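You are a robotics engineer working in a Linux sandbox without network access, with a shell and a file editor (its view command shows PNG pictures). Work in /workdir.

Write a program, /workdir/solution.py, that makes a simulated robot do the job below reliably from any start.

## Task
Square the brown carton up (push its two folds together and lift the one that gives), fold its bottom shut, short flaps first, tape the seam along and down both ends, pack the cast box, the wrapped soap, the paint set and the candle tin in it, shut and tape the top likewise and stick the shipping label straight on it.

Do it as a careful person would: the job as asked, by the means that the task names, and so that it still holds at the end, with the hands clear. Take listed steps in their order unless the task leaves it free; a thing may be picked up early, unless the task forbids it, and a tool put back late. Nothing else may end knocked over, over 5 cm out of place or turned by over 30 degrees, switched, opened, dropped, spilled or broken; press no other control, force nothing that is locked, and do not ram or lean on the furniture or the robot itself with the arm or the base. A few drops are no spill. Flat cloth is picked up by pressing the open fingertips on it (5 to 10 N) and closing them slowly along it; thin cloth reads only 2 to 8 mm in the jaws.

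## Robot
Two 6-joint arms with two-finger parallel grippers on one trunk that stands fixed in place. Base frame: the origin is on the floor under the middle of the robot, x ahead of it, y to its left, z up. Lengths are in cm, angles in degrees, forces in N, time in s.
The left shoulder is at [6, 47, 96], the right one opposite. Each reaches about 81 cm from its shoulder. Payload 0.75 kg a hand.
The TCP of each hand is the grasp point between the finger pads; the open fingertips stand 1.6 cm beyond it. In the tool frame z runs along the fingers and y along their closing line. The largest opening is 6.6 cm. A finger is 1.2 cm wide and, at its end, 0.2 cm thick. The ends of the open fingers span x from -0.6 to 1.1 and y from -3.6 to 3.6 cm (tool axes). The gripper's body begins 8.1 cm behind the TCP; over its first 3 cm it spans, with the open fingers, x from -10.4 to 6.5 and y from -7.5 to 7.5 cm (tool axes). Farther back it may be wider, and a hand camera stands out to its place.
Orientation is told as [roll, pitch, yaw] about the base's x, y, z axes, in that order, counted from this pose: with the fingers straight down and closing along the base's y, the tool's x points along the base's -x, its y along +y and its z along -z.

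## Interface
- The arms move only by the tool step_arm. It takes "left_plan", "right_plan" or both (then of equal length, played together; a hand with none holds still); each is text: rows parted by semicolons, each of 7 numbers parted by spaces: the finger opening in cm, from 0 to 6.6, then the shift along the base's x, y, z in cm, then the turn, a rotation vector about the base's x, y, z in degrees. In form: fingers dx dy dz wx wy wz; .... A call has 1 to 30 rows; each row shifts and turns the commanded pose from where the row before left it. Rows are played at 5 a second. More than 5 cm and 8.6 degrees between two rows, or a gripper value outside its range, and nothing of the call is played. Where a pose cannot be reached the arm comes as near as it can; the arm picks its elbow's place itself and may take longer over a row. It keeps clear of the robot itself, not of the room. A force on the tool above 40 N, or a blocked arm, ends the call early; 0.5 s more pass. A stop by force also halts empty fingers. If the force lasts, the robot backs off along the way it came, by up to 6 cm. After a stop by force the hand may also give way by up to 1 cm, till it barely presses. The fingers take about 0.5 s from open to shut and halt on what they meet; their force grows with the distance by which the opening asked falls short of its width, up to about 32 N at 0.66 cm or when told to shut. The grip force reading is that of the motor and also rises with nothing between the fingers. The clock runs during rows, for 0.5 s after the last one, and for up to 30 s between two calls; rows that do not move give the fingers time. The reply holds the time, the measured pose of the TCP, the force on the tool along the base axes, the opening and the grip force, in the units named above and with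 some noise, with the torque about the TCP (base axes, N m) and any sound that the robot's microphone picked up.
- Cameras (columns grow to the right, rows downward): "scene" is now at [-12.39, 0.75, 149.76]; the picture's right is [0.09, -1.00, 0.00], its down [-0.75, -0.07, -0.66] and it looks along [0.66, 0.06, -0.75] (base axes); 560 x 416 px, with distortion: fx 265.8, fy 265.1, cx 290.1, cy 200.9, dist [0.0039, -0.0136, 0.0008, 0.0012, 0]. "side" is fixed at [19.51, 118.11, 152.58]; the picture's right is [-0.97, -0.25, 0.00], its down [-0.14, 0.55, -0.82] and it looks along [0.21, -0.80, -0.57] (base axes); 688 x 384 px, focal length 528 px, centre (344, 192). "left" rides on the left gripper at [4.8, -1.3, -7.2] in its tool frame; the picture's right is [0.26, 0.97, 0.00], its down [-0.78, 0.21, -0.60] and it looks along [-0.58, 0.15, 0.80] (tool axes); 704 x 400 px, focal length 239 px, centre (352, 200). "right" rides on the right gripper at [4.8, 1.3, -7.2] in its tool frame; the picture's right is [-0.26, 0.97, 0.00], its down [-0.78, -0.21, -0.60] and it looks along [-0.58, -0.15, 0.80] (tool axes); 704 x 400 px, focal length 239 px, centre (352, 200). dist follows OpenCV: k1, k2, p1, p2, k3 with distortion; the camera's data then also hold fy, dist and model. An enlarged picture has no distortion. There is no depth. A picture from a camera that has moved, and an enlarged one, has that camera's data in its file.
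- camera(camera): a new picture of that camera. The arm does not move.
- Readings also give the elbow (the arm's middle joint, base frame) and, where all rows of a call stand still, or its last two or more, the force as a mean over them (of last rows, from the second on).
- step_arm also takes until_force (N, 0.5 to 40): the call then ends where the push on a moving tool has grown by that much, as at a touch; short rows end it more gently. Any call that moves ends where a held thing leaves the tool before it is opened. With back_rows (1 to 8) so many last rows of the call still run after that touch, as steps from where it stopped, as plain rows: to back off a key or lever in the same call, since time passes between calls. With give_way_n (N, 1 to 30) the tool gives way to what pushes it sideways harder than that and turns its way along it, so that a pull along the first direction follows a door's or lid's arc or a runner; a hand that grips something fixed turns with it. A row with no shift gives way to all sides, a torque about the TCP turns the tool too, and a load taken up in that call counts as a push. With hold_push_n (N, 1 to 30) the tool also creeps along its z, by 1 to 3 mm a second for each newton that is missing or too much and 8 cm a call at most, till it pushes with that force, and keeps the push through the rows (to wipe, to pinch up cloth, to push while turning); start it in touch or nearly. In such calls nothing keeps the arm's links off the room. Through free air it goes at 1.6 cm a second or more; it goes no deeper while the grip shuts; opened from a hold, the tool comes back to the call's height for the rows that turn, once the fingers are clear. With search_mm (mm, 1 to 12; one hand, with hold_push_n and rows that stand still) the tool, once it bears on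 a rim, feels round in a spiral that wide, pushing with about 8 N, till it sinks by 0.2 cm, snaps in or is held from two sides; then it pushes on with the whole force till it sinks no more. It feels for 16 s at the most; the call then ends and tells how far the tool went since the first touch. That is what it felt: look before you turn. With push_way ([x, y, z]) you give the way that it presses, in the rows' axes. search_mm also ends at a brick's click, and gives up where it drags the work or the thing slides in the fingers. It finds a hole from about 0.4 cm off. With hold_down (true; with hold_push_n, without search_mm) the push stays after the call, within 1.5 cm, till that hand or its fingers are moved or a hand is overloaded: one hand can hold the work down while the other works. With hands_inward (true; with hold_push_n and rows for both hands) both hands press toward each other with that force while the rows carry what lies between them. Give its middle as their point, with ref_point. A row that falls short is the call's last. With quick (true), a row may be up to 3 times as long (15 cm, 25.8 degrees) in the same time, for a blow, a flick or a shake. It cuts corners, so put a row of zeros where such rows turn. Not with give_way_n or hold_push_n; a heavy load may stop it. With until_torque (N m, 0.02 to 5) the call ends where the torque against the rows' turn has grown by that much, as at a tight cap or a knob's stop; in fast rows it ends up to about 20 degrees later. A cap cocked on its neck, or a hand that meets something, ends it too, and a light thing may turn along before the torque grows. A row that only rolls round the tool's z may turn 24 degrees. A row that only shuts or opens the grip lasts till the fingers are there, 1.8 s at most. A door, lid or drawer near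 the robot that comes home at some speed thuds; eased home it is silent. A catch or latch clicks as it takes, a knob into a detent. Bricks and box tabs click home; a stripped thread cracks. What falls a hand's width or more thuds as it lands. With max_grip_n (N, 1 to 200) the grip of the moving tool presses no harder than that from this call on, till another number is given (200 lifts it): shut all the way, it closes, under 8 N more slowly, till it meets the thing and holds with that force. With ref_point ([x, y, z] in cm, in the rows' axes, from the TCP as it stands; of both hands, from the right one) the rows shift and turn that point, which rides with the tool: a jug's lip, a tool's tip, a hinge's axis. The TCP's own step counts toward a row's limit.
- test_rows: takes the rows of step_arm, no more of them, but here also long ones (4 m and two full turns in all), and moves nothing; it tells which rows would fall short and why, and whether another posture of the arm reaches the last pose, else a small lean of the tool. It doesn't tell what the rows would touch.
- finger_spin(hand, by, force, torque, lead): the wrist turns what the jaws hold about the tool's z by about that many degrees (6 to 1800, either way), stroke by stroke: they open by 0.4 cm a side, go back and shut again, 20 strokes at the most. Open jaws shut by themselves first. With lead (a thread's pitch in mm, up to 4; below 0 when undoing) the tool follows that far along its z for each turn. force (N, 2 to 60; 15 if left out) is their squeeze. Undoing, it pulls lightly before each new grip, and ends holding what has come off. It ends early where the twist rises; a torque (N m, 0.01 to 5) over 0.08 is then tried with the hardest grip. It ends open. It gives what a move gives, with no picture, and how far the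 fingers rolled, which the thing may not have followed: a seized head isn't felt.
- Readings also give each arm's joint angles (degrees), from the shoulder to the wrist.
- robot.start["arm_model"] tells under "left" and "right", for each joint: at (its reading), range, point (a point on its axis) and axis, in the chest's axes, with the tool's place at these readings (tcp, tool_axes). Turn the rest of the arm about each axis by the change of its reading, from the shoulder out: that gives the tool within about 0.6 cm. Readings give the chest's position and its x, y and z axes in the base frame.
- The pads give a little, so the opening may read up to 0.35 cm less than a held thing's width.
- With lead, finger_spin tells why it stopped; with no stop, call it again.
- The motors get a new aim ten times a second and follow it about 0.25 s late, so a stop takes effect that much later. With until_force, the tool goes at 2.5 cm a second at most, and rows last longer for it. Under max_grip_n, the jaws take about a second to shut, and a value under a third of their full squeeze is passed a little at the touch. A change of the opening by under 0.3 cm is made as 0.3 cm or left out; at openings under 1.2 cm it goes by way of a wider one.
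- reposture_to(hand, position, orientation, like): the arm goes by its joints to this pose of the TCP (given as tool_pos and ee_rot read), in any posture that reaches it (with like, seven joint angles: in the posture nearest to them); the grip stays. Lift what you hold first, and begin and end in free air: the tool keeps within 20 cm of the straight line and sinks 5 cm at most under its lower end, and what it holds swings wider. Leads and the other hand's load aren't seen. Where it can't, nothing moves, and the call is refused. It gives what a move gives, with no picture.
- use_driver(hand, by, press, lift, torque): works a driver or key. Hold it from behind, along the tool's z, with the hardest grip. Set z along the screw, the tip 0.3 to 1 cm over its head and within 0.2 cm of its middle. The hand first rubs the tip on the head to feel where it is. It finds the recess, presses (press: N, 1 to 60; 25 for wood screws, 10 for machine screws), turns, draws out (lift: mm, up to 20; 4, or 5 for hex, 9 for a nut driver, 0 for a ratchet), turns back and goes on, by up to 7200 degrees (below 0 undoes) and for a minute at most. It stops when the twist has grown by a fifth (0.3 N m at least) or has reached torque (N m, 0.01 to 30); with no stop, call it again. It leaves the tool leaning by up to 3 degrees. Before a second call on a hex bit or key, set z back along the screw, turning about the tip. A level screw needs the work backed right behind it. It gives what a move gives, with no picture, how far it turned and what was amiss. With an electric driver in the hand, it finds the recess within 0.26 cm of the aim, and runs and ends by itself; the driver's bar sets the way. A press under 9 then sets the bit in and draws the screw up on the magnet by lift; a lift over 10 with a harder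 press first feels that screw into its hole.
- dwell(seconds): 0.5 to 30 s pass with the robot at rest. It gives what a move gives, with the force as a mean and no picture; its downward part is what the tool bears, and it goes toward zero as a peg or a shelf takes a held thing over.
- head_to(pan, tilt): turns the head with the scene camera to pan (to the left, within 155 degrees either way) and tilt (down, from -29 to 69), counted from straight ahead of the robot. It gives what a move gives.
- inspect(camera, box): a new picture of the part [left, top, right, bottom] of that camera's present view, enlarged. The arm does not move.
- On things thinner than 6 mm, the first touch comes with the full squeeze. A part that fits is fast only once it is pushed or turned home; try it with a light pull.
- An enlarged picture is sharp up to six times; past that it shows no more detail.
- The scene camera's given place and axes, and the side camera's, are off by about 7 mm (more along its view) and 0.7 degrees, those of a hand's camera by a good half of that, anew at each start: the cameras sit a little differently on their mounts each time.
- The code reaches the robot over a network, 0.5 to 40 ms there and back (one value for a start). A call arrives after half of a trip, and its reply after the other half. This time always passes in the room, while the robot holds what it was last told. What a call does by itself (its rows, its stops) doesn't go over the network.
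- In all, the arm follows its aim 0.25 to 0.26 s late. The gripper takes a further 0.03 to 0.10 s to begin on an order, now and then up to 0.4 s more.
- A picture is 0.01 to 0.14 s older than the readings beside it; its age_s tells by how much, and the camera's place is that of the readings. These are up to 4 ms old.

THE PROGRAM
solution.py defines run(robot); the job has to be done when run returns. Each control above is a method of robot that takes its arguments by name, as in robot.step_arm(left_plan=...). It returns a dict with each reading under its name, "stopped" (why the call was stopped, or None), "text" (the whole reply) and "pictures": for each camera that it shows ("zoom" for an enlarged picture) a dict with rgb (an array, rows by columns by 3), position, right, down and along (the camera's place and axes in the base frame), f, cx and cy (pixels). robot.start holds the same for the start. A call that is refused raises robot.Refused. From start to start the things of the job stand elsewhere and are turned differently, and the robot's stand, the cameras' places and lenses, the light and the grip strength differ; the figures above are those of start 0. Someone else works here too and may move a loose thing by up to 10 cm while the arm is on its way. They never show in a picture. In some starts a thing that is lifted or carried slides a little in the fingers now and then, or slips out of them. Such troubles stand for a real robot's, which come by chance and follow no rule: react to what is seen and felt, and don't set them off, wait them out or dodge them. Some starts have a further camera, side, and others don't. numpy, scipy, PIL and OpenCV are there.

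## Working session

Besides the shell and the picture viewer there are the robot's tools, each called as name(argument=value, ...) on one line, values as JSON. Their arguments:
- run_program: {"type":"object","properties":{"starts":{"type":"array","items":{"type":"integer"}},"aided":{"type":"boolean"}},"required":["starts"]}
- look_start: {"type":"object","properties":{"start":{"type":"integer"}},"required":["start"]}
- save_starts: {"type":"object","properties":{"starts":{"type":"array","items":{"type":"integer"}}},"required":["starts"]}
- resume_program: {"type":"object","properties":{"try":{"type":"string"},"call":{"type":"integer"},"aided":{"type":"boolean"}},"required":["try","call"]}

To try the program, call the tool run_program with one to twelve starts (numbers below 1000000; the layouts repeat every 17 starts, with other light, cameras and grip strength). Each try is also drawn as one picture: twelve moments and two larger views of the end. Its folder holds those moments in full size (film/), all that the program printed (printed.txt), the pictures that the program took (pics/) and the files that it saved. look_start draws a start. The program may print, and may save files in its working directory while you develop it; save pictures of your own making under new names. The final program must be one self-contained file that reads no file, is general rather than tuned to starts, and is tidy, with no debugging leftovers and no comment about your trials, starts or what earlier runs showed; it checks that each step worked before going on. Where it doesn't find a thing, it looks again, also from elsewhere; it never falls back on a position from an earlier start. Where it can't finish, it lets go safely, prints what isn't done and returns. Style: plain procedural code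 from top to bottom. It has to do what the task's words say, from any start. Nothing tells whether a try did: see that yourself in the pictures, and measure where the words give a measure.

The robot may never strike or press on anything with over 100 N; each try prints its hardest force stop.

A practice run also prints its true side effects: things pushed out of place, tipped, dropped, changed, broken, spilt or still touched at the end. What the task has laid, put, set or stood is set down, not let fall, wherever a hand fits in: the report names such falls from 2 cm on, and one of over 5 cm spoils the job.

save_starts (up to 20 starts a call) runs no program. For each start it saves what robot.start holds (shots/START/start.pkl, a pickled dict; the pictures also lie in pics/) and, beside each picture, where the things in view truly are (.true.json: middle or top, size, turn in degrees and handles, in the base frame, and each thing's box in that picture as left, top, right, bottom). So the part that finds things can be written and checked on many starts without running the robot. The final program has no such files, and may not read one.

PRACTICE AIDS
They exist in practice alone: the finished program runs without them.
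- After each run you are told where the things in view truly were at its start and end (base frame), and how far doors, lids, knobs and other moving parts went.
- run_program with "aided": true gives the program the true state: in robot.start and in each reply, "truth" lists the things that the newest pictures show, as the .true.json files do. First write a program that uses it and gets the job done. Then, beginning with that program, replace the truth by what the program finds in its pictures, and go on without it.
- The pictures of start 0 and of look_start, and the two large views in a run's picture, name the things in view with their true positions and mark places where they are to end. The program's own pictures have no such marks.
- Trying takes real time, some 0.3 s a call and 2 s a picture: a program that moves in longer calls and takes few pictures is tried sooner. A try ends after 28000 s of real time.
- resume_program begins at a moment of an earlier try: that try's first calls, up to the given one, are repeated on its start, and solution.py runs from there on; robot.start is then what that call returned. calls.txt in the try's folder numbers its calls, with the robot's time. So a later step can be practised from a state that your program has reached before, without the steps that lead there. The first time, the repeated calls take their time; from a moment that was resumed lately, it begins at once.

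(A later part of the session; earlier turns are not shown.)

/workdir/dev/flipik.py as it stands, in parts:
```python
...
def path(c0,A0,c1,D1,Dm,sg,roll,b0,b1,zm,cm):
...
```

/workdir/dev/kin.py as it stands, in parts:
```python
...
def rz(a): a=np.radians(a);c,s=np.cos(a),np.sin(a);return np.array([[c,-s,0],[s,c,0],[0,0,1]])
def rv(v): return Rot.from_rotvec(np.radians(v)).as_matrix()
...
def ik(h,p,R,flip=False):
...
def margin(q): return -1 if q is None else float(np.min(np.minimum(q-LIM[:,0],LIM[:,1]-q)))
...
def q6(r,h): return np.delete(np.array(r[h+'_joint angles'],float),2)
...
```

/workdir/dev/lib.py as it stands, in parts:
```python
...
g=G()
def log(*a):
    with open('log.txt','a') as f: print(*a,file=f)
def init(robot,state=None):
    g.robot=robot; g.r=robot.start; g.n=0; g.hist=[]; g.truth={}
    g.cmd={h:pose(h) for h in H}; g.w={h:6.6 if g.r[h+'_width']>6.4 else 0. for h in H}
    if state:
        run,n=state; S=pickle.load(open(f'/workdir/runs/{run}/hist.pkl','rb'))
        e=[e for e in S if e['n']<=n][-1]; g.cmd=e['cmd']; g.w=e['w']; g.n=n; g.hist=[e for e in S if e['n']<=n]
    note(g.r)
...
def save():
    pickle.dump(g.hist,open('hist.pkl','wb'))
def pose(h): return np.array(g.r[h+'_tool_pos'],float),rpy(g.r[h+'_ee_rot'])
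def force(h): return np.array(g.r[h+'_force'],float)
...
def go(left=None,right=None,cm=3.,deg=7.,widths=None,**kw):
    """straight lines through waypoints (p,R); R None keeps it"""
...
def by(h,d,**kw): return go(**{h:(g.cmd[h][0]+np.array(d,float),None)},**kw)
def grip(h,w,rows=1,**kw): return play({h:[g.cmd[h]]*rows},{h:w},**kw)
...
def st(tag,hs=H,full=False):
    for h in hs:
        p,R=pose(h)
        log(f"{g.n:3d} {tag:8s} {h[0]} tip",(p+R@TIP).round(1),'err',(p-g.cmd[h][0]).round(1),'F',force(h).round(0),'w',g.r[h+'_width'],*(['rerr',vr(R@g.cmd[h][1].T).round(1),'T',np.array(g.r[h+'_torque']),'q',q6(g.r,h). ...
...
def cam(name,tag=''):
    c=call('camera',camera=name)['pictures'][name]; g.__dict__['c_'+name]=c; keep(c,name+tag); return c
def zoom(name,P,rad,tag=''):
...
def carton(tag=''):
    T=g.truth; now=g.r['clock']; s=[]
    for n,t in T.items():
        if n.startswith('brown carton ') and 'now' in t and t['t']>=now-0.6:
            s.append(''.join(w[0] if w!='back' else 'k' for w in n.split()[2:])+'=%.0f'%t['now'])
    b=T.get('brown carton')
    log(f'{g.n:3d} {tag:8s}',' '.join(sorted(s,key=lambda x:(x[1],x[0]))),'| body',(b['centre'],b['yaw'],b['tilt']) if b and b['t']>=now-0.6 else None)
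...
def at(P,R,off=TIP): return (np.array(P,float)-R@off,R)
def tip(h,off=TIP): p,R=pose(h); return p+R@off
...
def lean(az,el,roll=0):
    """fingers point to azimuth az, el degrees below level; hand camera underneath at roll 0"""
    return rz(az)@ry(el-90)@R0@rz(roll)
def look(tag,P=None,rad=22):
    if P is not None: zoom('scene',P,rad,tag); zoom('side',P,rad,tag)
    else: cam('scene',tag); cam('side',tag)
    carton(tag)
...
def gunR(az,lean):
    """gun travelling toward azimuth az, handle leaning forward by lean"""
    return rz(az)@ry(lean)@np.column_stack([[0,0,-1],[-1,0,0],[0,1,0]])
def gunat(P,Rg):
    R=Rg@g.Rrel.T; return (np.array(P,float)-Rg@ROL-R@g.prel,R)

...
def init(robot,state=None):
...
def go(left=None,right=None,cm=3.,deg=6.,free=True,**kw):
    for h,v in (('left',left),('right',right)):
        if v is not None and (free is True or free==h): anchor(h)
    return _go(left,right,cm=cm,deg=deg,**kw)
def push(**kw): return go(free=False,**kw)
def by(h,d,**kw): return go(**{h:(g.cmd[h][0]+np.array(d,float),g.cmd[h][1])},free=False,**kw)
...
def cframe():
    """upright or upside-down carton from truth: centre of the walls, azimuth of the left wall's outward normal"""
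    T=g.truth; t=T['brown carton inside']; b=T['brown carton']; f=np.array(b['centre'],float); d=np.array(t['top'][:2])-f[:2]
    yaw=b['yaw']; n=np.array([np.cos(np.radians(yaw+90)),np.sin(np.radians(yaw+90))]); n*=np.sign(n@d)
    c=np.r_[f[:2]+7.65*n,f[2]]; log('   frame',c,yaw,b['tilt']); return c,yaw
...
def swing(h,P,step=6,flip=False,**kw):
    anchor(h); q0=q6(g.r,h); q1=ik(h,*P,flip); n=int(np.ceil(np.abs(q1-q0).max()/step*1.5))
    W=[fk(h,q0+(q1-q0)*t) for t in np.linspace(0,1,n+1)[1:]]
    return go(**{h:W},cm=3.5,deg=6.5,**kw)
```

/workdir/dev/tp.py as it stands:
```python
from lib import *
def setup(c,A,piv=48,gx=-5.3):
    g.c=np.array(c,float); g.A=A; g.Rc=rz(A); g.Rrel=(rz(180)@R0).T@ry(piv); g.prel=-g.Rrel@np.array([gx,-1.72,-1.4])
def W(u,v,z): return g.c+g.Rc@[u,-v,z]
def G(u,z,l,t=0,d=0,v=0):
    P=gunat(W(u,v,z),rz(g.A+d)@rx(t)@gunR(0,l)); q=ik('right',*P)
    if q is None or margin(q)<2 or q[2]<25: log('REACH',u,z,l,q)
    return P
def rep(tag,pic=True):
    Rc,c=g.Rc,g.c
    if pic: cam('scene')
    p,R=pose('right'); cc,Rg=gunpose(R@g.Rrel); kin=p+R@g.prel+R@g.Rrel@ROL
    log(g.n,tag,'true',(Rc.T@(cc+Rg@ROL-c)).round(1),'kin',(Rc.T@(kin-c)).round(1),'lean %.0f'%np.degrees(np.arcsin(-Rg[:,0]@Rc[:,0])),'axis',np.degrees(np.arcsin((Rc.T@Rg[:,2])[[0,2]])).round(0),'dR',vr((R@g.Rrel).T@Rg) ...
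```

View /workdir/v/a.png

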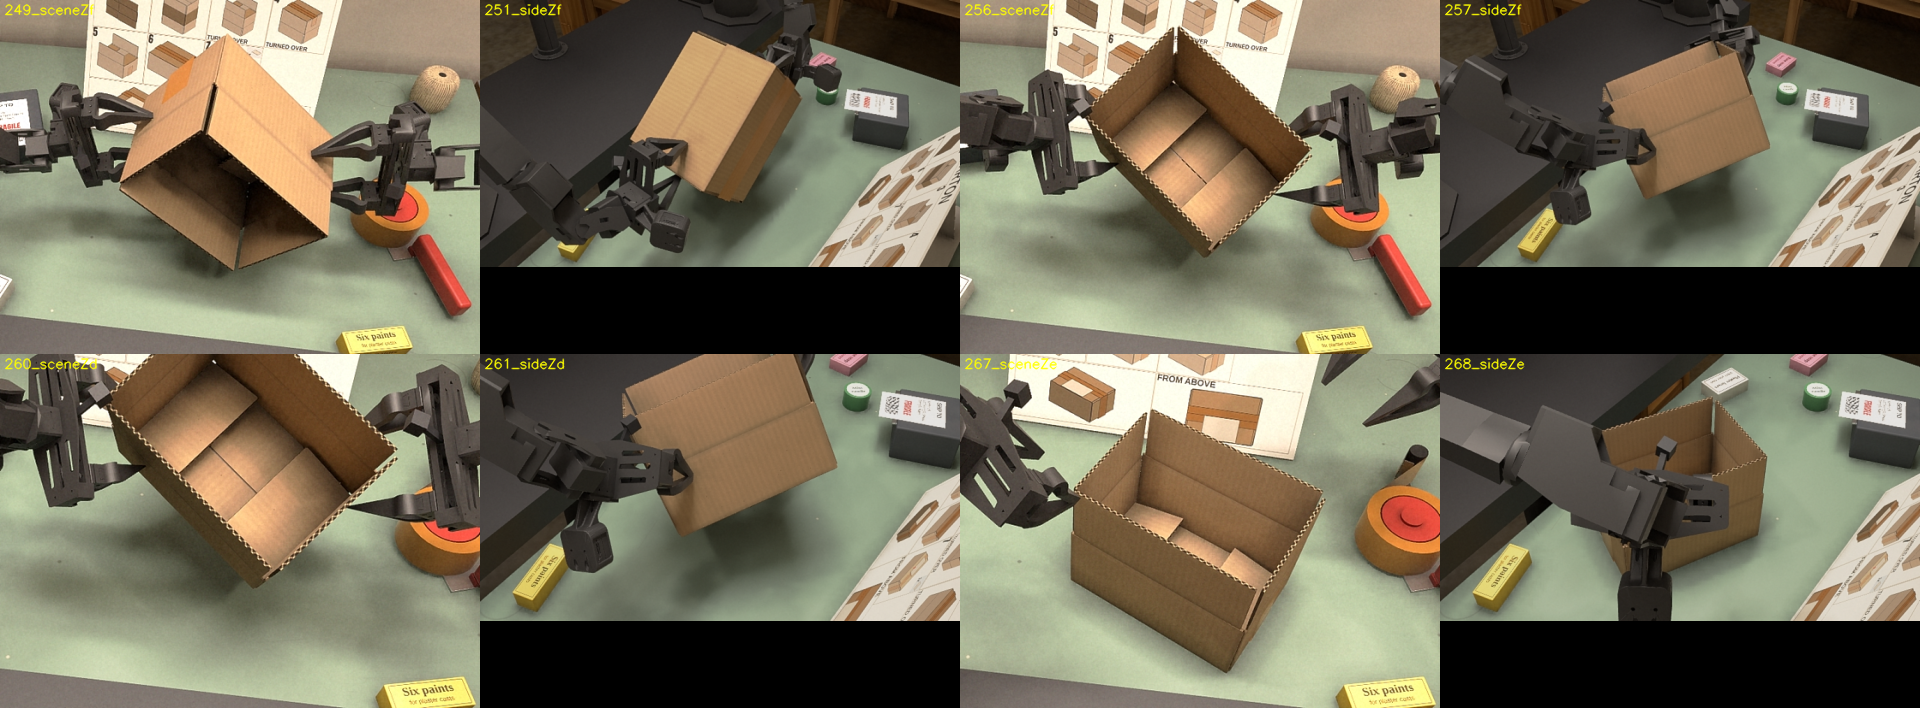

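```bash
cd /workdir; python3 - <<'E'
import sys; sys.path.insert(0,'dev')
from lib import *
S=pickle.load(open('runs/049_start11/hist.pkl','rb'))
for e in S:
    if e['n']>=240 and e['name']=='step_arm':
        print(e['n'],q6(e['r'],'left').round(0),q6(e['r'],'right').round(0),'cmd',ik('left',*e['cmd']['left']).round(0),ik('right',*e['cmd']['right']).round(0), len(e['kw']['left_plan'].split(';')) if 'left_plan' in e['kw'] else 0)
print([e['r']['text'] for e in S if e['n']==254][-1])
E
python3 - <<'E'
import pickle
S=pickle.load(open('/workdir/shots/11/start.pkl','rb')); print(S['arm_model']['left'])
E
```

```text
240 [ 62.  24. 104.  -5.  17.   6.] [  17.   44.   72.   44.   81. -118.] cmd [ 62.  25. 102.  -3.  17.   4.] [  16.   45.   72.   44.   80. -118.] 9
241 [62. 30. 95. -3. 21.  3.] [  18.   43.   75.   44.   77. -117.] cmd [61. 31. 93. -2. 21.  3.] [  20.   43.   74.   46.   77. -117.] 7
243 [ 44.  26.  79.  33.  59. -70.] [ 24.   3. 116.  51.  44. -88.] cmd [ 46.  26.  78.  33.  58. -68.] [ 27.   4. 117.  55.  44. -89.] 13
245 [ 33.  41.  71.  71.  83. -62.] [ 16.  19. 105.  62.  74. -69.] cmd [ 34.  42.  70.  71.  84. -63.] [ 17.  20. 105.  66.  74. -69.] 12
247 [ 37.  36. 108. 129.  76. -61.] [ 14.  19. 124.  94.  72. -52.] cmd [ 37.  37. 106. 127.  78. -61.] [ 15.  20. 124.  96.  73. -53.] 18
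252 [ 51.  16. 117. 170.  23. -40.] [ 25.   1. 132.  91.  38.   5.] cmd [ 52.  17. 118. 167.  29. -37.] [ 26.   1. 133.  96.  38.   2.] 16
254 [ 51.  15. 110. 101.   3.  41.] [ 26.   0. 123.  60.  39.  50.] cmd [ 46.  20.  92.  38.  37. 122.] [ 25.   9. 108.  48.  61.  80.] 12
258 [ 52.  15. 110.  99.   2.  44.] [ 25.   2. 122.  60.  41.  49.] cmd [  59.   29.  108.  -71.    3. -105.] [23. 39. 88. 44. 70. 56.] 16
262 [ 52.  15. 110. 115.   2.  27.] [ 25.   3. 122.  62.  40.  47.] cmd [ 59.  30. 108. -91.   3. -85.] [23. 40. 88. 44. 70. 55.] 2
264 [ 53.   8. 116. 144.   4.  -2.] [ 21.   5. 120.  61.  46.  44.] cmd [ 53.   9. 116. 144.   4.  -2.] [ 21.   5. 120.  61.  45.  44.] 6
265 [ 61.   0. 113. 167. -25.  16.] [16. 29. 72. 40. 95. 67.] cmd [  60.    0.  113.   -9.   25. -167.] [16. 29. 72. 39. 95. 68.] 7
clock: 380.1
left_tool_pos: [39.42, 3.71, 95.28]
left_ee_rot: [-40.9, 42.3, 73.1]
left_force: [2.2, 14.2, -0.9]
left_torque: [0.0, 0.29, -0.18]
left_width: 6.61
left_gripper_force: 0.2
left_joint angles: [51.3, 14.9, 0.0, 109.7, 101.0, 2.9, 41.3]
left_elbow: [14.4, 36.49, 123.49]
left hand out of reach, approached as far as the arm can: row 5 (row 5: the arm can't take that pose from this posture; short by 0.2 cm and 4.0 degrees)
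right_tool_pos: [37.45, -19.27, 95.65]
right_ee_rot: [32.6, 34.8, -56.0]
right_force: [-6.4, -16.6, -0.7]
right_torque: [-0.04, -0.31, -0.12]
right_width: 6.61
right_gripper_force: 0.9
right_joint angles: [26.3, 0.2, 0.0, 123.3, 60.0, 39.4, 50.1]
right_elbow: [11.4, -44.29, 126.0]
left joints allow a turn about the tool's z of: [240.0, -140.0]
right joints allow a turn about the tool's z of: [120.0, -220.0]
chest position: [0.0, -0.01, 96.0]
chest axes: [[1.0, 0.0, 0.0], [0.0, 1.0, 0.0], [0.0, 0.0, 1.0]]
head pan, tilt: [7.2, 55.4]
{'at': [13.02, -8.09, 0.0, 103.88, 0.12, 84.81, 12.92], 'range': [[-175.0, 175.0], [-104.0, 70.0], [0.0, 0.0], [2.0, 178.0], [-175.0, 175.0], [-105.0, 126.0], [-175.0, 175.0]], 'point': [[6.0, 47.0, -4.8], [6.0, 47.0, 0.0], [6.0, 47.0, 0.0], [7.63, 46.62, 30.54], [27.02, 42.14, 28.52], [36.71, 39.9, 27.51], [36.6, 39.9, 17.04]], 'axis': [[0.0, 0.0, -1.0], [0.2253, 0.9743, 0.0], [0.0, 0.0, 0.0], [0.2253, 0.9743, 0.0], [-0.9693, 0.2242, 0.1009], [0.2251, 0.9743, -0.002], [0.0107, -0.0004, 0.9999]], 'slides': [False, False, False, False, False, False, False], 'tcp': [36.51, 39.91, 7.54], 'tool_axes': [[-1.0, 0.0007, 0.0099], [0.0007, 1.0, 0.0004], [-0.0099, 0.0004, -1.0]]}
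```

```bash
cd /workdir; cat > solution.py <<'E'
import sys; sys.path.insert(0,'/workdir/dev')
from tp import *
def run(robot):
    init(robot,('045_start11',234))
    try: main()
    finally: save()
DG=34.6
def main():
    go(left=(pose('left')[0]+[0,3,14],None),right=(pose('right')[0]+[0,-3,14],None))
    g.w=dict(left=6.6,right=6.6)
    cam('scene'); c0,yaw=cframe(); c0=c0[:2]; A0=yaw+180
    ax=rz(-DG)@[1,0,0]; Z=84.3
    def both(c,z,A,ph,d,el):
        o={}
        for h,s in (('left',1),('right',-1)):
            M=rz(A)@rv(ax*ph); e=3.3+d; E=el if s>0 else min(el,45)
            o[h]=at(np.r_[c,z]+M@[s*(11.3-e*.707),-s*(7.85-e*.707),0],M@lean(45+90*s,E,0))
        return o
    def s2(tag):
        cam('scene'); b=g.truth['brown carton']; n=tip('left')-tip('right'); L=np.linalg.norm(n); n/=L
        log(g.n,tag,'L %.1f'%L,'F',*['%.0f'%(force(h)@n) for h in H],b['centre'],b['yaw'],b['tilt'],q6(g.r,'left').round(0))
    def seq(S,**k): push(**{h:[s[h] for s in S] for h in H},**k)
    for h in H: swing(h,both(c0,100,A0,0,-3,60)[h])
    go(**both(c0,Z,A0,0,-2,60),cm=2); D=1.5
    push(**both(c0,Z,A0,0,D,60),cm=0.5); s2('in')
    cm=np.array([38,-8.]); Am=85+DG
    seq([both(c0,87,A0,0,D,60)]+[both(c0+(cm-c0)*t,87+8*t,A0+(Am-A0)*t,0,D,60-45*t**3) for t in np.linspace(0,1,11)[1:]],cm=1.5,deg=5); s2('up')
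    for p in (90,180):
        seq([both(cm,95,Am,ph,D,15*np.cos(np.radians(ph))) for ph in np.linspace(p-90,p,13)[1:]],cm=1.5,deg=6); s2('p%d'%p)
    seq([both(cm,90,Am,180,D,-48),both(cm,74+91.4-Z+0.5,Am,180,D,-48)],cm=1,deg=4); s2('dn'); look('d',np.r_[cm,84],20)
    seq([both(cm,74+91.4-Z-0.3,Am,180,D,-48)],cm=0.4); s2('dn')
    seq([both(cm,74+91.4-Z,Am,180,-2,-48)],cm=0.6); go(**both(cm,98,Am,180,-5,-48)); s2('out'); look('e',np.r_[cm,84],20); cframe()
E
python3 dev/dry.py
```

```text
dry ok
```

resume_program(try="045_start11", call=234, aided=true)

```text
start 11: the program ran to its end; ended at 388 s after 26 calls; force stops 0; side effects: none; picture: runs/050_start11/film.png
truly, at the start (base frame, cm): brown carton middle [36.7, 6.3, 74.2], turned -86.0 degrees; cast box middle [25.5, 25.1, 75.5], turned -113.0 degrees; brown carton inside top [32.5, 6.0, 81.8], turned -86.0 degrees; wrapped soap middle [35.7, 46.4, 75.3], turned -97.0 degrees; paint set middle [23.5, -31.2, 75.6], turned -77.0 degrees; candle tin middle [42.9, 34.3, 75.8], turned 36.0 degrees; shipping label middle [55.2, 29.6, 81.5], turned -72.0 degrees; brown carton back bottom flap middle [29.2, -9.3, 75.1], turned to 0.0 degrees (shut 90.0, open 0.0); brown carton front bottom flap middle [28.1, 5.6, 74.2], turned to 0.0 degrees (shut 90.0, open 0.0); brown carton left bottom flap middle [28.2, 9.2, 74.8], turned to 0.0 degrees (shut 90.0, open 0.0); brown carton back wall middle [37.8, -8.6, 75.1], turned to 178.0 degrees (shut 90.0, open 0.0); brown carton left wall middle [36.4, 9.8, 74.8], turned to 2.0 degrees (shut 90.0, open 0.0); brown carton right bottom flap middle [29.9, -12.8, 74.4], turned to -0.0 degrees (shut 90.0, open 0.0); brown carton right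 wall middle [38.1, -12.2, 74.4], turned to 2.0 degrees (shut 90.0, open 0.0); label feeder middle [57.6, 30.4, 77.7], turned -72.0 degrees; brown carton left top flap middle [44.6, 10.5, 74.8], turned to 0.0 degrees (shut 90.0, open 0.0)
truly, at the end (base frame, cm): brown carton middle [43.9, -13.5, 79.0], turned -137.0 degrees; cast box middle [25.5, 27.2, 75.5], turned -107.0 degrees; brown carton inside top [38.6, -7.9, 74.8], turned -137.0 degrees; wrapped soap middle [35.7, 46.4, 75.3], turned -97.0 degrees; paint set middle [23.5, -31.2, 75.6], turned -77.0 degrees; candle tin middle [42.9, 34.3, 75.8], turned 36.0 degrees; shipping label middle [55.2, 29.6, 81.5], turned -72.0 degrees; brown carton left top flap middle [46.7, -0.2, 87.2], turned to -0.0 degrees (shut 90.0, open 0.0); brown carton right top flap middle [30.5, -15.6, 87.2], turned to 0.0 degrees (shut 90.0, open 0.0); brown carton front top flap middle [43.8, -13.4, 87.6], turned to 1.4 degrees (shut 90.0, open 0.0); brown carton back top flap middle [33.3, -2.4, 87.6], turned to 1.0 degrees (shut 90.0, open 0.0); brown carton right wall middle [30.5, -15.6, 79.0], turned to 89.6 degrees (shut 90.0, open 0.0); brown carton left wall middle [46.7, -0.2, 79.0], turned to 89.6 degrees (shut 90.0, open 0.0); brown carton back wall middle [33.3, -2.4, 79.0], turned to 90.4 degrees (shut 90.0, open 0.0); red tape gun middle [43.9, -38.1, 76.9], turned 17.0 degrees; brown carton left bottom flap middle [44.0, -2.8, 75.5], turned to 103.9 degrees (shut 90.0, open 0.0)
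truly, parts that move: brown carton back bottom flap turns from 90 (shut) to 0 (open) degrees: 0 at the start, 0 to 91.2 on the way, 91 at the end; brown carton front bottom flap turns from 90 (shut) to 0 (open) degrees: 0 at the start, 0 to 91.2 on the way, 91.2 at the end; brown carton left bottom flap turns from 90 (shut) to 0 (open) degrees: 0 at the start, 0 to 104.8 on the way, 103.9 at the end; brown carton back wall turns from 90 (shut) to 0 (open) degrees: 178 at the start, 90.2 to 178 on the way, 90.4 at the end; brown carton left wall turns from 90 (shut) to 0 (open) degrees: 2 at the start, 2 to 89.8 on the way, 89.6 at the end; brown carton right bottom flap turns from 90 (shut) to 0 (open) degrees: -0 at the start, -0 to 105 on the way, 101.7 at the end; brown carton right wall turns from 90 (shut) to 0 (open) degrees: 2 at the start, 2 to 89.8 on the way, 89.6 at the end; brown carton left top flap turns from 90 (shut) to 0 (open) degrees: 0 at the start, 0 to 0 on the way, -0 at the end
```

```bash
cd /workdir; ./show 4 480 Z
```

```text
runs/050_start11
   frame [40.28 -9.81 86.4 ] -15.0 90
242 in L 21.5 F 29 -22 [39.2, -18.1, 86.4] -12.0 90 [62. 31. 90. -1. 30.  2.]
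244 up L 20.1 F 16 -13 [33.2, -12.7, 97.6] -58.0 91 [  34.   32.   93.   88.   67. -122.]
246 p90 L 19.5 F 5 -6 [41.1, -13.0, 100.9] -100.0 140 [ 35.  39. 102. 122.  78. -56.]
248 p180 L 20.0 F 12 -14 [44.7, -13.4, 92.6] -139.0 86 [ 37.  24. 106. 105.  45.  52.]
250 dn L 21.2 F 13 -12 [44.0, -13.5, 79.0] -140.0 87 [ 43.  35.  93.  51.  31. 100.]
253 d        kbf=91 lbf=104 rbf=102 ftf=1 ktf=1 ltf=-0 rtf=0 kw=90 lw=90 rw=90 | body ([44.0, -13.5, 79.0], -140.0, 87)
255 dn L 21.1 F 15 -14 [44.1, -13.5, 79.0] -140.0 89 [43. 36. 94. 52. 30. 98.]
258 out L 30.2 F -0 -0 [43.9, -13.5, 79.0] -137.0 90 [ 38.  13.  96.  42.  46. 111.]
260 e        lbf=104 rbf=102 ftf=1 ktf=1 ltf=-0 rtf=0 kw=90 lw=90 rw=90 | body ([43.9, -13.5, 79.0], -137.0, 90)
   frame [38.68 -7.91 79.  ] -137.0 90
260 388.3 s inspect
12:26
```

View /workdir/v/a.png

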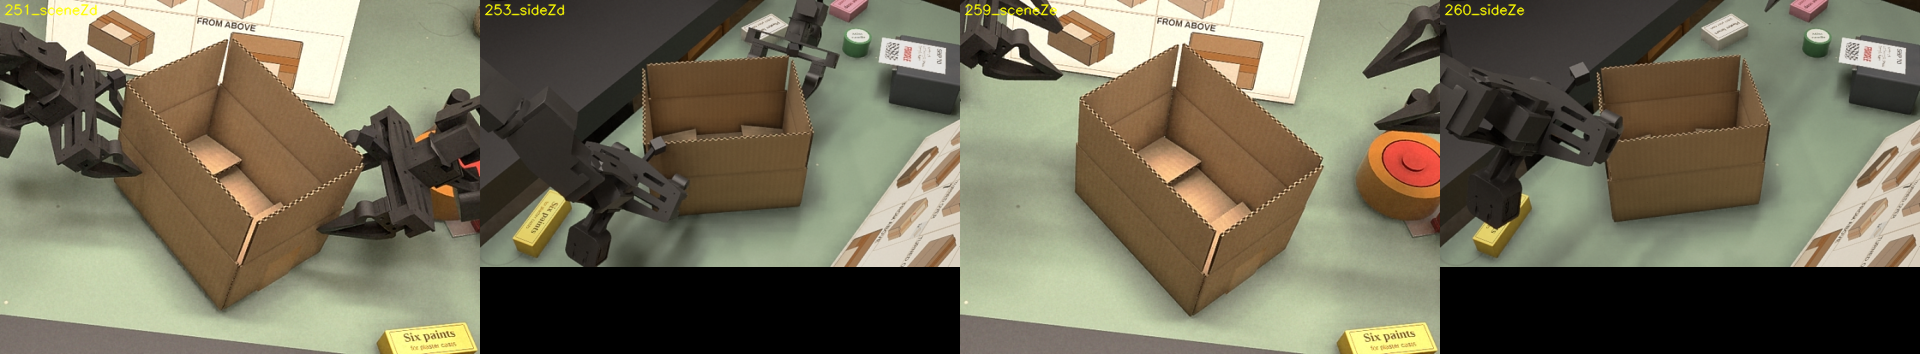

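```bash
cd /workdir
cat > /tmp/m.py <<'E'
import sys; sys.path.insert(0,'/workdir/dev')
from tp import *
def dist(h,P): return np.linalg.norm(P[0]-P[1][:,2]*HA-SH[h])
TP=[(-16,93,0),(-14.5,86.5,-10),(-8.5,86.5,-10),(-8.5,90,-10),(-11,92.6,-8,-8),(-8,91.6,5,-12),(-4,91.6,10,-12),(8.5,91.6,32,-12),(11,92,45,-10,5),(12.5,92,55,-6,10),(13.5,92,75,5,10,2),(8,92,75,5,10,2.5),(8,89,75,5,10,2.7),(14,89,72,0,10,2),(15,92,50,0,10)]
def GG(u,z,l,t=0,d=0,v=0): return gunat(W(u,v,z),rz(g.A+d)@rx(t)@gunR(0,l))
def tape(dz):
    P=[GG(p[0],p[1]+dz,*p[2:]) for p in TP]; d=max(dist('right',p) for p in P)
    q=[ik('right',*p) for p in P]
    if any(v is None for v in q): return d,-1
    return d,min(min(margin(v),v[4]-8) for v in q)
for name,dz in (('bottom',0),('top',-7.8)):
  for A in (140,150,160,170):
    print(name,A,' y=',list(range(4,-17,-4)))
    for x in (32,35,38,41,44):
        o=[]
        for y in range(4,-17,-4):
            setup([x,y,0],A); o.append('%4.0f/%3.0f'%tape(dz))
        print('  ',x,*o)
print('pack, lean 15')
for A in (150,160,170,180):
    print(A)
    for x in (32,35,38,41,44):
        o=[]
        for y in range(4,-17,-4):
            setup([x,y,0],A); o.append('%8.0f'%max(dist('left',(W(-3.2,0.5,z),lean(A+90,75,180))) for z in (77,93)))
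        print('  ',x,*o)
E
python3 /tmp/m.py
```

```text
bottom 140  y= [4, 0, -4, -8, -12, -16]
   32   71/ -1   67/ -1   63/ -1   59/ 13   55/ 22   52/ 22
   35   70/ -1   66/ -1   62/ -1   58/ 16   54/ 21   51/ 21
   38   69/ -1   65/ -1   62/ -1   58/ 18   54/ 20   51/ 20
   41   69/ -1   65/ -1   61/ -1   57/ 19   54/ 20   53/ 21
   44   69/ -1   65/ -1   61/ -1   58/ 20   57/ 21   56/ 22
bottom 150  y= [4, 0, -4, -8, -12, -16]
   32   64/ -1   60/  7   56/ 20   53/ 20   51/ 21   50/ 24
   35   63/ -1   59/ 12   56/ 20   54/ 20   53/ 21   52/ 24
   38   62/ -1   60/ 15   58/ 21   56/ 21   55/ 23   54/ 26
   41   64/ -1   62/ -1   60/ 22   59/ 22   57/ 24   57/ 27
   44   66/ -1   64/ -1   62/ -1   61/ -1   60/ 26   59/ 29
bottom 160  y= [4, 0, -4, -8, -12, -16]
   32   61/ -1   59/ 22   57/ 22   55/ 23   54/ 27   53/ 31
   35   63/ -1   61/ -1   59/ 24   57/ 25   56/ 28   55/ 33
   38   65/ -1   63/ -1   61/ -1   60/ 27   58/ 30   57/ 31
   41   67/ -1   65/ -1   63/ -1   62/ -1   61/ -1   60/ 24
   44   69/ -1   67/ -1   66/ -1   64/ -1   63/ -1   62/ -1
bottom 170  y= [4, 0, -4, -8, -12, -16]
   32   64/ -1   62/ -1   60/ 24   58/ 30   57/ 31   56/ 33
   35   66/ -1   64/ -1   62/ -1   61/ 13   59/ 25   58/ 25
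   38   68/ -1   66/ -1   64/ -1   63/ -1   61/ -1   60/ 18
   41   71/ -1   69/ -1   67/ -1   65/ -1   64/ -1   63/ -1
   44   73/ -1   71/ -1   69/ -1   68/ -1   67/ -1   66/ -1
top 140  y= [4, 0, -4, -8, -12, -16]
   32   70/ -1   66/ -1   62/ -1   58/  5   55/  7   51/  7
   35   69/ -1   65/ -1   62/ -1   58/  6   54/  6   50/  5
   38   69/ -1   65/ -1   61/ -1   57/  7   53/  5   49/  5
   41   68/ -1   64/ -1   60/ -4   57/  6   53/  5   49/  6
   44   68/ -1   64/ -1   60/ -1   56/  7   53/  6   52/  8
top 150  y= [4, 0, -4, -8, -12, -16]
   32   63/ -1   59/  4   56/  6   52/  4   48/  5   45/  9
   35   62/ -1   59/  7   55/  5   51/  5   49/  7   48/ 11
   38   62/ -1   58/  8   54/  6   52/  7   51/  9   50/ 14
   41   61/ -1   58/  9   56/  8   55/  9   54/ 12   53/ 16
   44   62/ -1   61/ 11   59/ 11   57/ 12   56/ 14   56/ 18
top 160  y= [4, 0, -4, -8, -12, -16]
   32   57/  8   55/  8   53/  8   51/ 11   50/ 15   48/ 20
   35   59/ 10   57/ 10   55/ 11   54/ 13   52/ 17   51/ 23
   38   62/ -1   60/ 13   58/ 14   56/ 16   55/ 20   54/ 25
   41   64/ -1   62/ -1   60/ 11   59/ 19   58/ 21   57/ 19
   44   67/ -1   65/ -1   63/ -1   62/ -1   61/  9   60/ 13
top 170  y= [4, 0, -4, -8, -12, -16]
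   32   61/ -1   59/ 16   57/ 18   55/ 22   53/ 25   52/ 26
   35   63/ -1   61/ -1   59/ 18   58/ 19   56/ 18   55/ 17
   38   66/ -1   64/ -1   62/ -1   60/ 12   59/ 12   58/  9
   41   68/ -1   66/ -1   65/ -1   63/ -1   62/ -1   60/  2
   44   71/ -1   69/ -1   67/ -1   66/ -1   64/ -1   63/ -1
pack, lean 15
150
   32       53       56       59       63       66       69
   35       55       58       61       64       68       71
   38       57       60       63       66       69       72
   41       59       62       65       68       71       74
   44       61       64       67       70       73       76
160
   32       52       55       58       62       65       68
   35       54       57       60       63       66       70
   38       56       59       62       65       68       71
   41       58       61       64       67       70       73
   44       60       63       66       68       71       75
170
   32       51       54       57       61       64       67
   35       53       56       59       62       65       69
   38       55       58       61       64       67       70
   41       57       60       63       66       69       72
   44       59       62       64       67       70       73
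180
   32       50       53       56       60       63       66
   35       52       55       58       61       64       68
   38       54       57       60       63       66       69
   41       56       59       61       64       68       71
   44       58       61       63       66       69       72
```

```bash
cd /workdir; cat > solution.py <<'E'
import sys; sys.path.insert(0,'/workdir/dev')
from tp import *
def run(robot):
    init(robot,('050_start11',260))
    try: main()
    finally: save()
def main():
    c=np.array([38.68,-7.91,0]); A=223; setup(c,A)
    log(g.truth['brown carton left top flap'])
    RP=lean(A+180,90)
    swing('right',at(W(0,-7.65,99),RP),widths=dict(right=3.5)); swing('left',at(W(0,4,99),lean(A+90,60)),widths=dict(left=0))
    go(right=at(W(0,-7.65,87.5),RP),cm=1); grip('right',0,2); st('g',['right'],1)
    RL=lean(A+90,60)
    def arc(t,r=5.5): return at(W(0,7.65+r*np.sin(np.radians(t)),83.75+r*np.cos(np.radians(t))),RL)
    go(left=at(W(0,4,89),RL),cm=1.5); cam('scene'); carton()
    t0=0
    for T in (40,80,100,120):
        push(left=[arc(t) for t in range(t0,T+1,10)],cm=0.8); t0=T; st('t%d'%T,['left']); carton()
    look('s',W(0,0,84),18)
    go(left=at(W(0,18,81),RL),cm=1); go(left=at(W(0,20,96),RL)); cam('scene'); carton()
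    grip('right',3.5,2); by('right',[0,0,8]); go(right=([30,-38,102],None)); look('e',W(0,0,84),18); cframe()
    for n in ('cast box','wrapped soap','candle tin'):
        t=g.truth[n]; P=np.array(t['centre']); P[2]=t['foot_top_z'][1]; best=None
        for az in (t['yaw'],t['yaw']+180):
            R=lean(az,74,180); q=ik('left',*at(P,R)); log(n,az,q.round(0))
            if best is None or abs(q[5])<best[0]: best=abs(q[5]),R
        R=best[1]
        swing('left',at(P+[0,0,12],R),widths=dict(left=6.6)); cam('left',n[:4]+'H')
        go(left=at(P+[0,0,1.2],R),cm=1.5); cam('left',n[:4]+'H'); zoom('side',P,8,'H'); st('hov',['left']); by('left',[0,0,14])
E
python3 dev/dry.py
```

```text
dry ok
```

resume_program(try="050_start11", call=260, aided=true)

```text
start 11: the program ran to its end; ended at 457 s after 41 calls; force stops 0; side effects: none; picture: runs/051_start11/film.png
truly, at the start (base frame, cm): brown carton middle [36.7, 6.3, 74.2], turned -86.0 degrees; cast box middle [25.5, 25.1, 75.5], turned -113.0 degrees; brown carton inside top [32.5, 6.0, 81.8], turned -86.0 degrees; wrapped soap middle [35.7, 46.4, 75.3], turned -97.0 degrees; paint set middle [23.5, -31.2, 75.6], turned -77.0 degrees; candle tin middle [42.9, 34.3, 75.8], turned 36.0 degrees; shipping label middle [55.2, 29.6, 81.5], turned -72.0 degrees; brown carton back bottom flap middle [29.2, -9.3, 75.1], turned to 0.0 degrees (shut 90.0, open 0.0); brown carton front bottom flap middle [28.1, 5.6, 74.2], turned to 0.0 degrees (shut 90.0, open 0.0); brown carton left bottom flap middle [28.2, 9.2, 74.8], turned to 0.0 degrees (shut 90.0, open 0.0); brown carton back wall middle [37.8, -8.6, 75.1], turned to 178.0 degrees (shut 90.0, open 0.0); brown carton left wall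 middle [36.4, 9.8, 74.8], turned to 2.0 degrees (shut 90.0, open 0.0); brown carton right bottom flap middle [29.9, -12.8, 74.4], turned to -0.0 degrees (shut 90.0, open 0.0); brown carton right wall middle [38.1, -12.2, 74.4], turned to 2.0 degrees (shut 90.0, open 0.0); label feeder middle [57.6, 30.4, 77.7], turned -72.0 degrees; brown carton left top flap middle [44.6, 10.5, 74.8], turned to 0.0 degrees (shut 90.0, open 0.0)
truly, at the end (base frame, cm): brown carton middle [43.6, -13.1, 79.0], turned -138.0 degrees; cast box middle [25.5, 27.2, 75.5], turned -107.0 degrees; brown carton inside top [38.5, -7.4, 74.8], turned -138.0 degrees; wrapped soap middle [35.7, 46.4, 75.3], turned -97.0 degrees; paint set middle [23.5, -31.2, 75.6], turned -77.0 degrees; candle tin middle [42.9, 34.3, 75.8], turned 36.0 degrees; shipping label middle [55.2, 29.6, 81.5], turned -72.0 degrees; label feeder middle [57.6, 30.4, 77.7], turned -72.0 degrees; brown carton right top flap middle [30.2, -14.9, 87.2], turned to 0.0 degrees (shut 90.0, open 0.0); red tape gun middle [43.9, -38.1, 76.9], turned 17.0 degrees; brown carton front top flap middle [43.7, -13.2, 87.6], turned to -1.5 degrees (shut 90.0, open 0.0); brown carton right wall middle [30.1, -14.9, 79.0], turned to 89.6 degrees (shut 90.0, open 0.0); brown carton left top flap middle [46.8, 0.0, 87.2], turned to -0.0 degrees (shut 90.0, open 0.0); brown carton back top flap middle [31.1, 0.8, 85.7], turned to -60.9 degrees (shut 90.0, open 0.0); brown carton left wall middle [46.8, 0.0, 79.0], turned to 89.6 degrees (shut 90.0, open 0.0); brown carton right bottom flap middle [32.9, -12.4, 75.3], turned to 100.5 degrees (shut 90.0, open 0.0)
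truly, parts that move: brown carton back bottom flap turns from 90 (shut) to 0 (open) degrees: 0 at the start, 0 to 91.2 on the way, 90.9 at the end; brown carton front bottom flap turns from 90 (shut) to 0 (open) degrees: 0 at the start, 0 to 91.2 on the way, 91.1 at the end; brown carton left bottom flap turns from 90 (shut) to 0 (open) degrees: 0 at the start, 0 to 104.8 on the way, 102.7 at the end; brown carton back wall turns from 90 (shut) to 0 (open) degrees: 178 at the start, 90.2 to 178 on the way, 90.4 at the end; brown carton left wall turns from 90 (shut) to 0 (open) degrees: 2 at the start, 2 to 89.8 on the way, 89.6 at the end; brown carton right bottom flap turns from 90 (shut) to 0 (open) degrees: -0 at the start, -0 to 105 on the way, 100.5 at the end; brown carton right wall turns from 90 (shut) to 0 (open) degrees: 2 at the start, 2 to 89.8 on the way, 89.6 at the end; brown carton left top flap turns from 90 (shut) to 0 (open) degrees: 0 at the start, 0 to 0 on the way, -0 at the end
```

```bash
cd /workdir; ./show 3 640 '[ZH]'
```

```text
runs/051_start11
{'name': 'brown carton left top flap', 'centre': [46.7, -0.2, 87.2], 'handles': [[46.7, -0.2, 90.2]], 'moves': 'turns', 'axis': [0.69, -0.72, 0.0], 'pivot': [46.7, -0.2, 83.4], 'now': -0.0, 'shut_open': [90.0, 0.0], 't': 388.3}
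265 g        r tip [ 43.6 -13.9  87.4] err [-0.3 -0.4 -0.1] F [ 4.  2. 13.] w 0.24 rerr [-0.6  0.3  0.6] T [-0.36  0.23  0.11] q [42. 34. 72. -0. 74. -2.]
267          fbf=91 kbf=91 rbf=101 ftf=-1 ktf=1 ltf=-0 rtf=0 kw=90 lw=90 rw=90 | body ([43.8, -13.3, 79.0], -138.0, 90)
268 t40      l tip [31.4  0.5 88.5] err [0.3 0.2 0.5] F [  8. -11.   1.] w 0.0
268          fbf=91 kbf=91 rbf=101 ftf=-2 ktf=-41 ltf=-0 rtf=0 kw=90 lw=90 rw=90 | body ([43.6, -13.1, 79.0], -138.0, 90)
269 t80      l tip [29.7  1.9 85.5] err [-0.1  0.3  0.8] F [ 1. -2.  7.] w 0.0
269          fbf=91 kbf=91 rbf=101 ftf=-2 ktf=-78 ltf=-0 rtf=0 kw=90 lw=90 rw=90 | body ([43.6, -13.1, 79.0], -138.0, 90)
270 t100     l tip [29.6  2.  83.5] err [-0.2  0.3  0.7] F [-1. -2.  6.] w 0.0
270          fbf=91 kbf=91 rbf=101 ftf=-2 ktf=-98 ltf=-0 rtf=0 kw=90 lw=90 rw=90 | body ([43.6, -13.1, 79.0], -138.0, 90)
271 t120     l tip [29.9  1.6 81.4] err [-0.3  0.4  0.4] F [-5.  6.  6.] w 0.0
271          fbf=91 kbf=91 lbf=103 rbf=101 ftf=-2 ktf=-118 ltf=-0 rtf=0 kw=90 rw=90 | body ([43.6, -13.1, 79.0], -138.0, 90)
274 s        fbf=91 kbf=91 lbf=103 rbf=101 ftf=-2 ktf=-118 ltf=-0 rtf=0 kw=90 lw=90 rw=90 | body ([43.6, -13.1, 79.0], -138.0, 90)
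277          fbf=91 kbf=91 lbf=103 rbf=100 ftf=-2 ktf=-61 ltf=-0 rtf=0 kw=90 lw=90 rw=90 | body ([43.6, -13.1, 79.0], -138.0, 90)
282 e        kbf=91 rbf=100 ftf=-2 ktf=-61 ltf=-0 rtf=0 kw=90 lw=90 rw=90 | body ([43.6, -13.1, 79.0], -138.0, 90)
   frame [38.48 -7.41 79.  ] -138.0 90
cast box -107.0 [ 33.  11. 141.  35.  27.  75.]
cast box 73.0 [ 55.  18. 129. -18.  45. -38.]
287 hov      l tip [25.2 27.5 78.3] err [-0.3  0.3  0.1] F [ 2. -1.  3.] w 6.61
wrapped soap -97.0 [-10.  18. 130.  24.  40.  53.]
wrapped soap 83.0 [ 13.  17. 132. -28.  36. -60.]
294 hov      l tip [35.7 46.5 78.1] err [-0.   0.1  0.3] F [1. 0. 2.] w 6.61
candle tin 36.0 [ 27.  22. 119. -26.  35. -96.]
candle tin 216.0 [ 12.  31. 101.  14.  59.  40.]
300 hov      l tip [42.5 34.4 78.9] err [-0.4  0.1  0. ] F [2. 1. 2.] w 6.61
301 457.2 s step_arm
12:37
```

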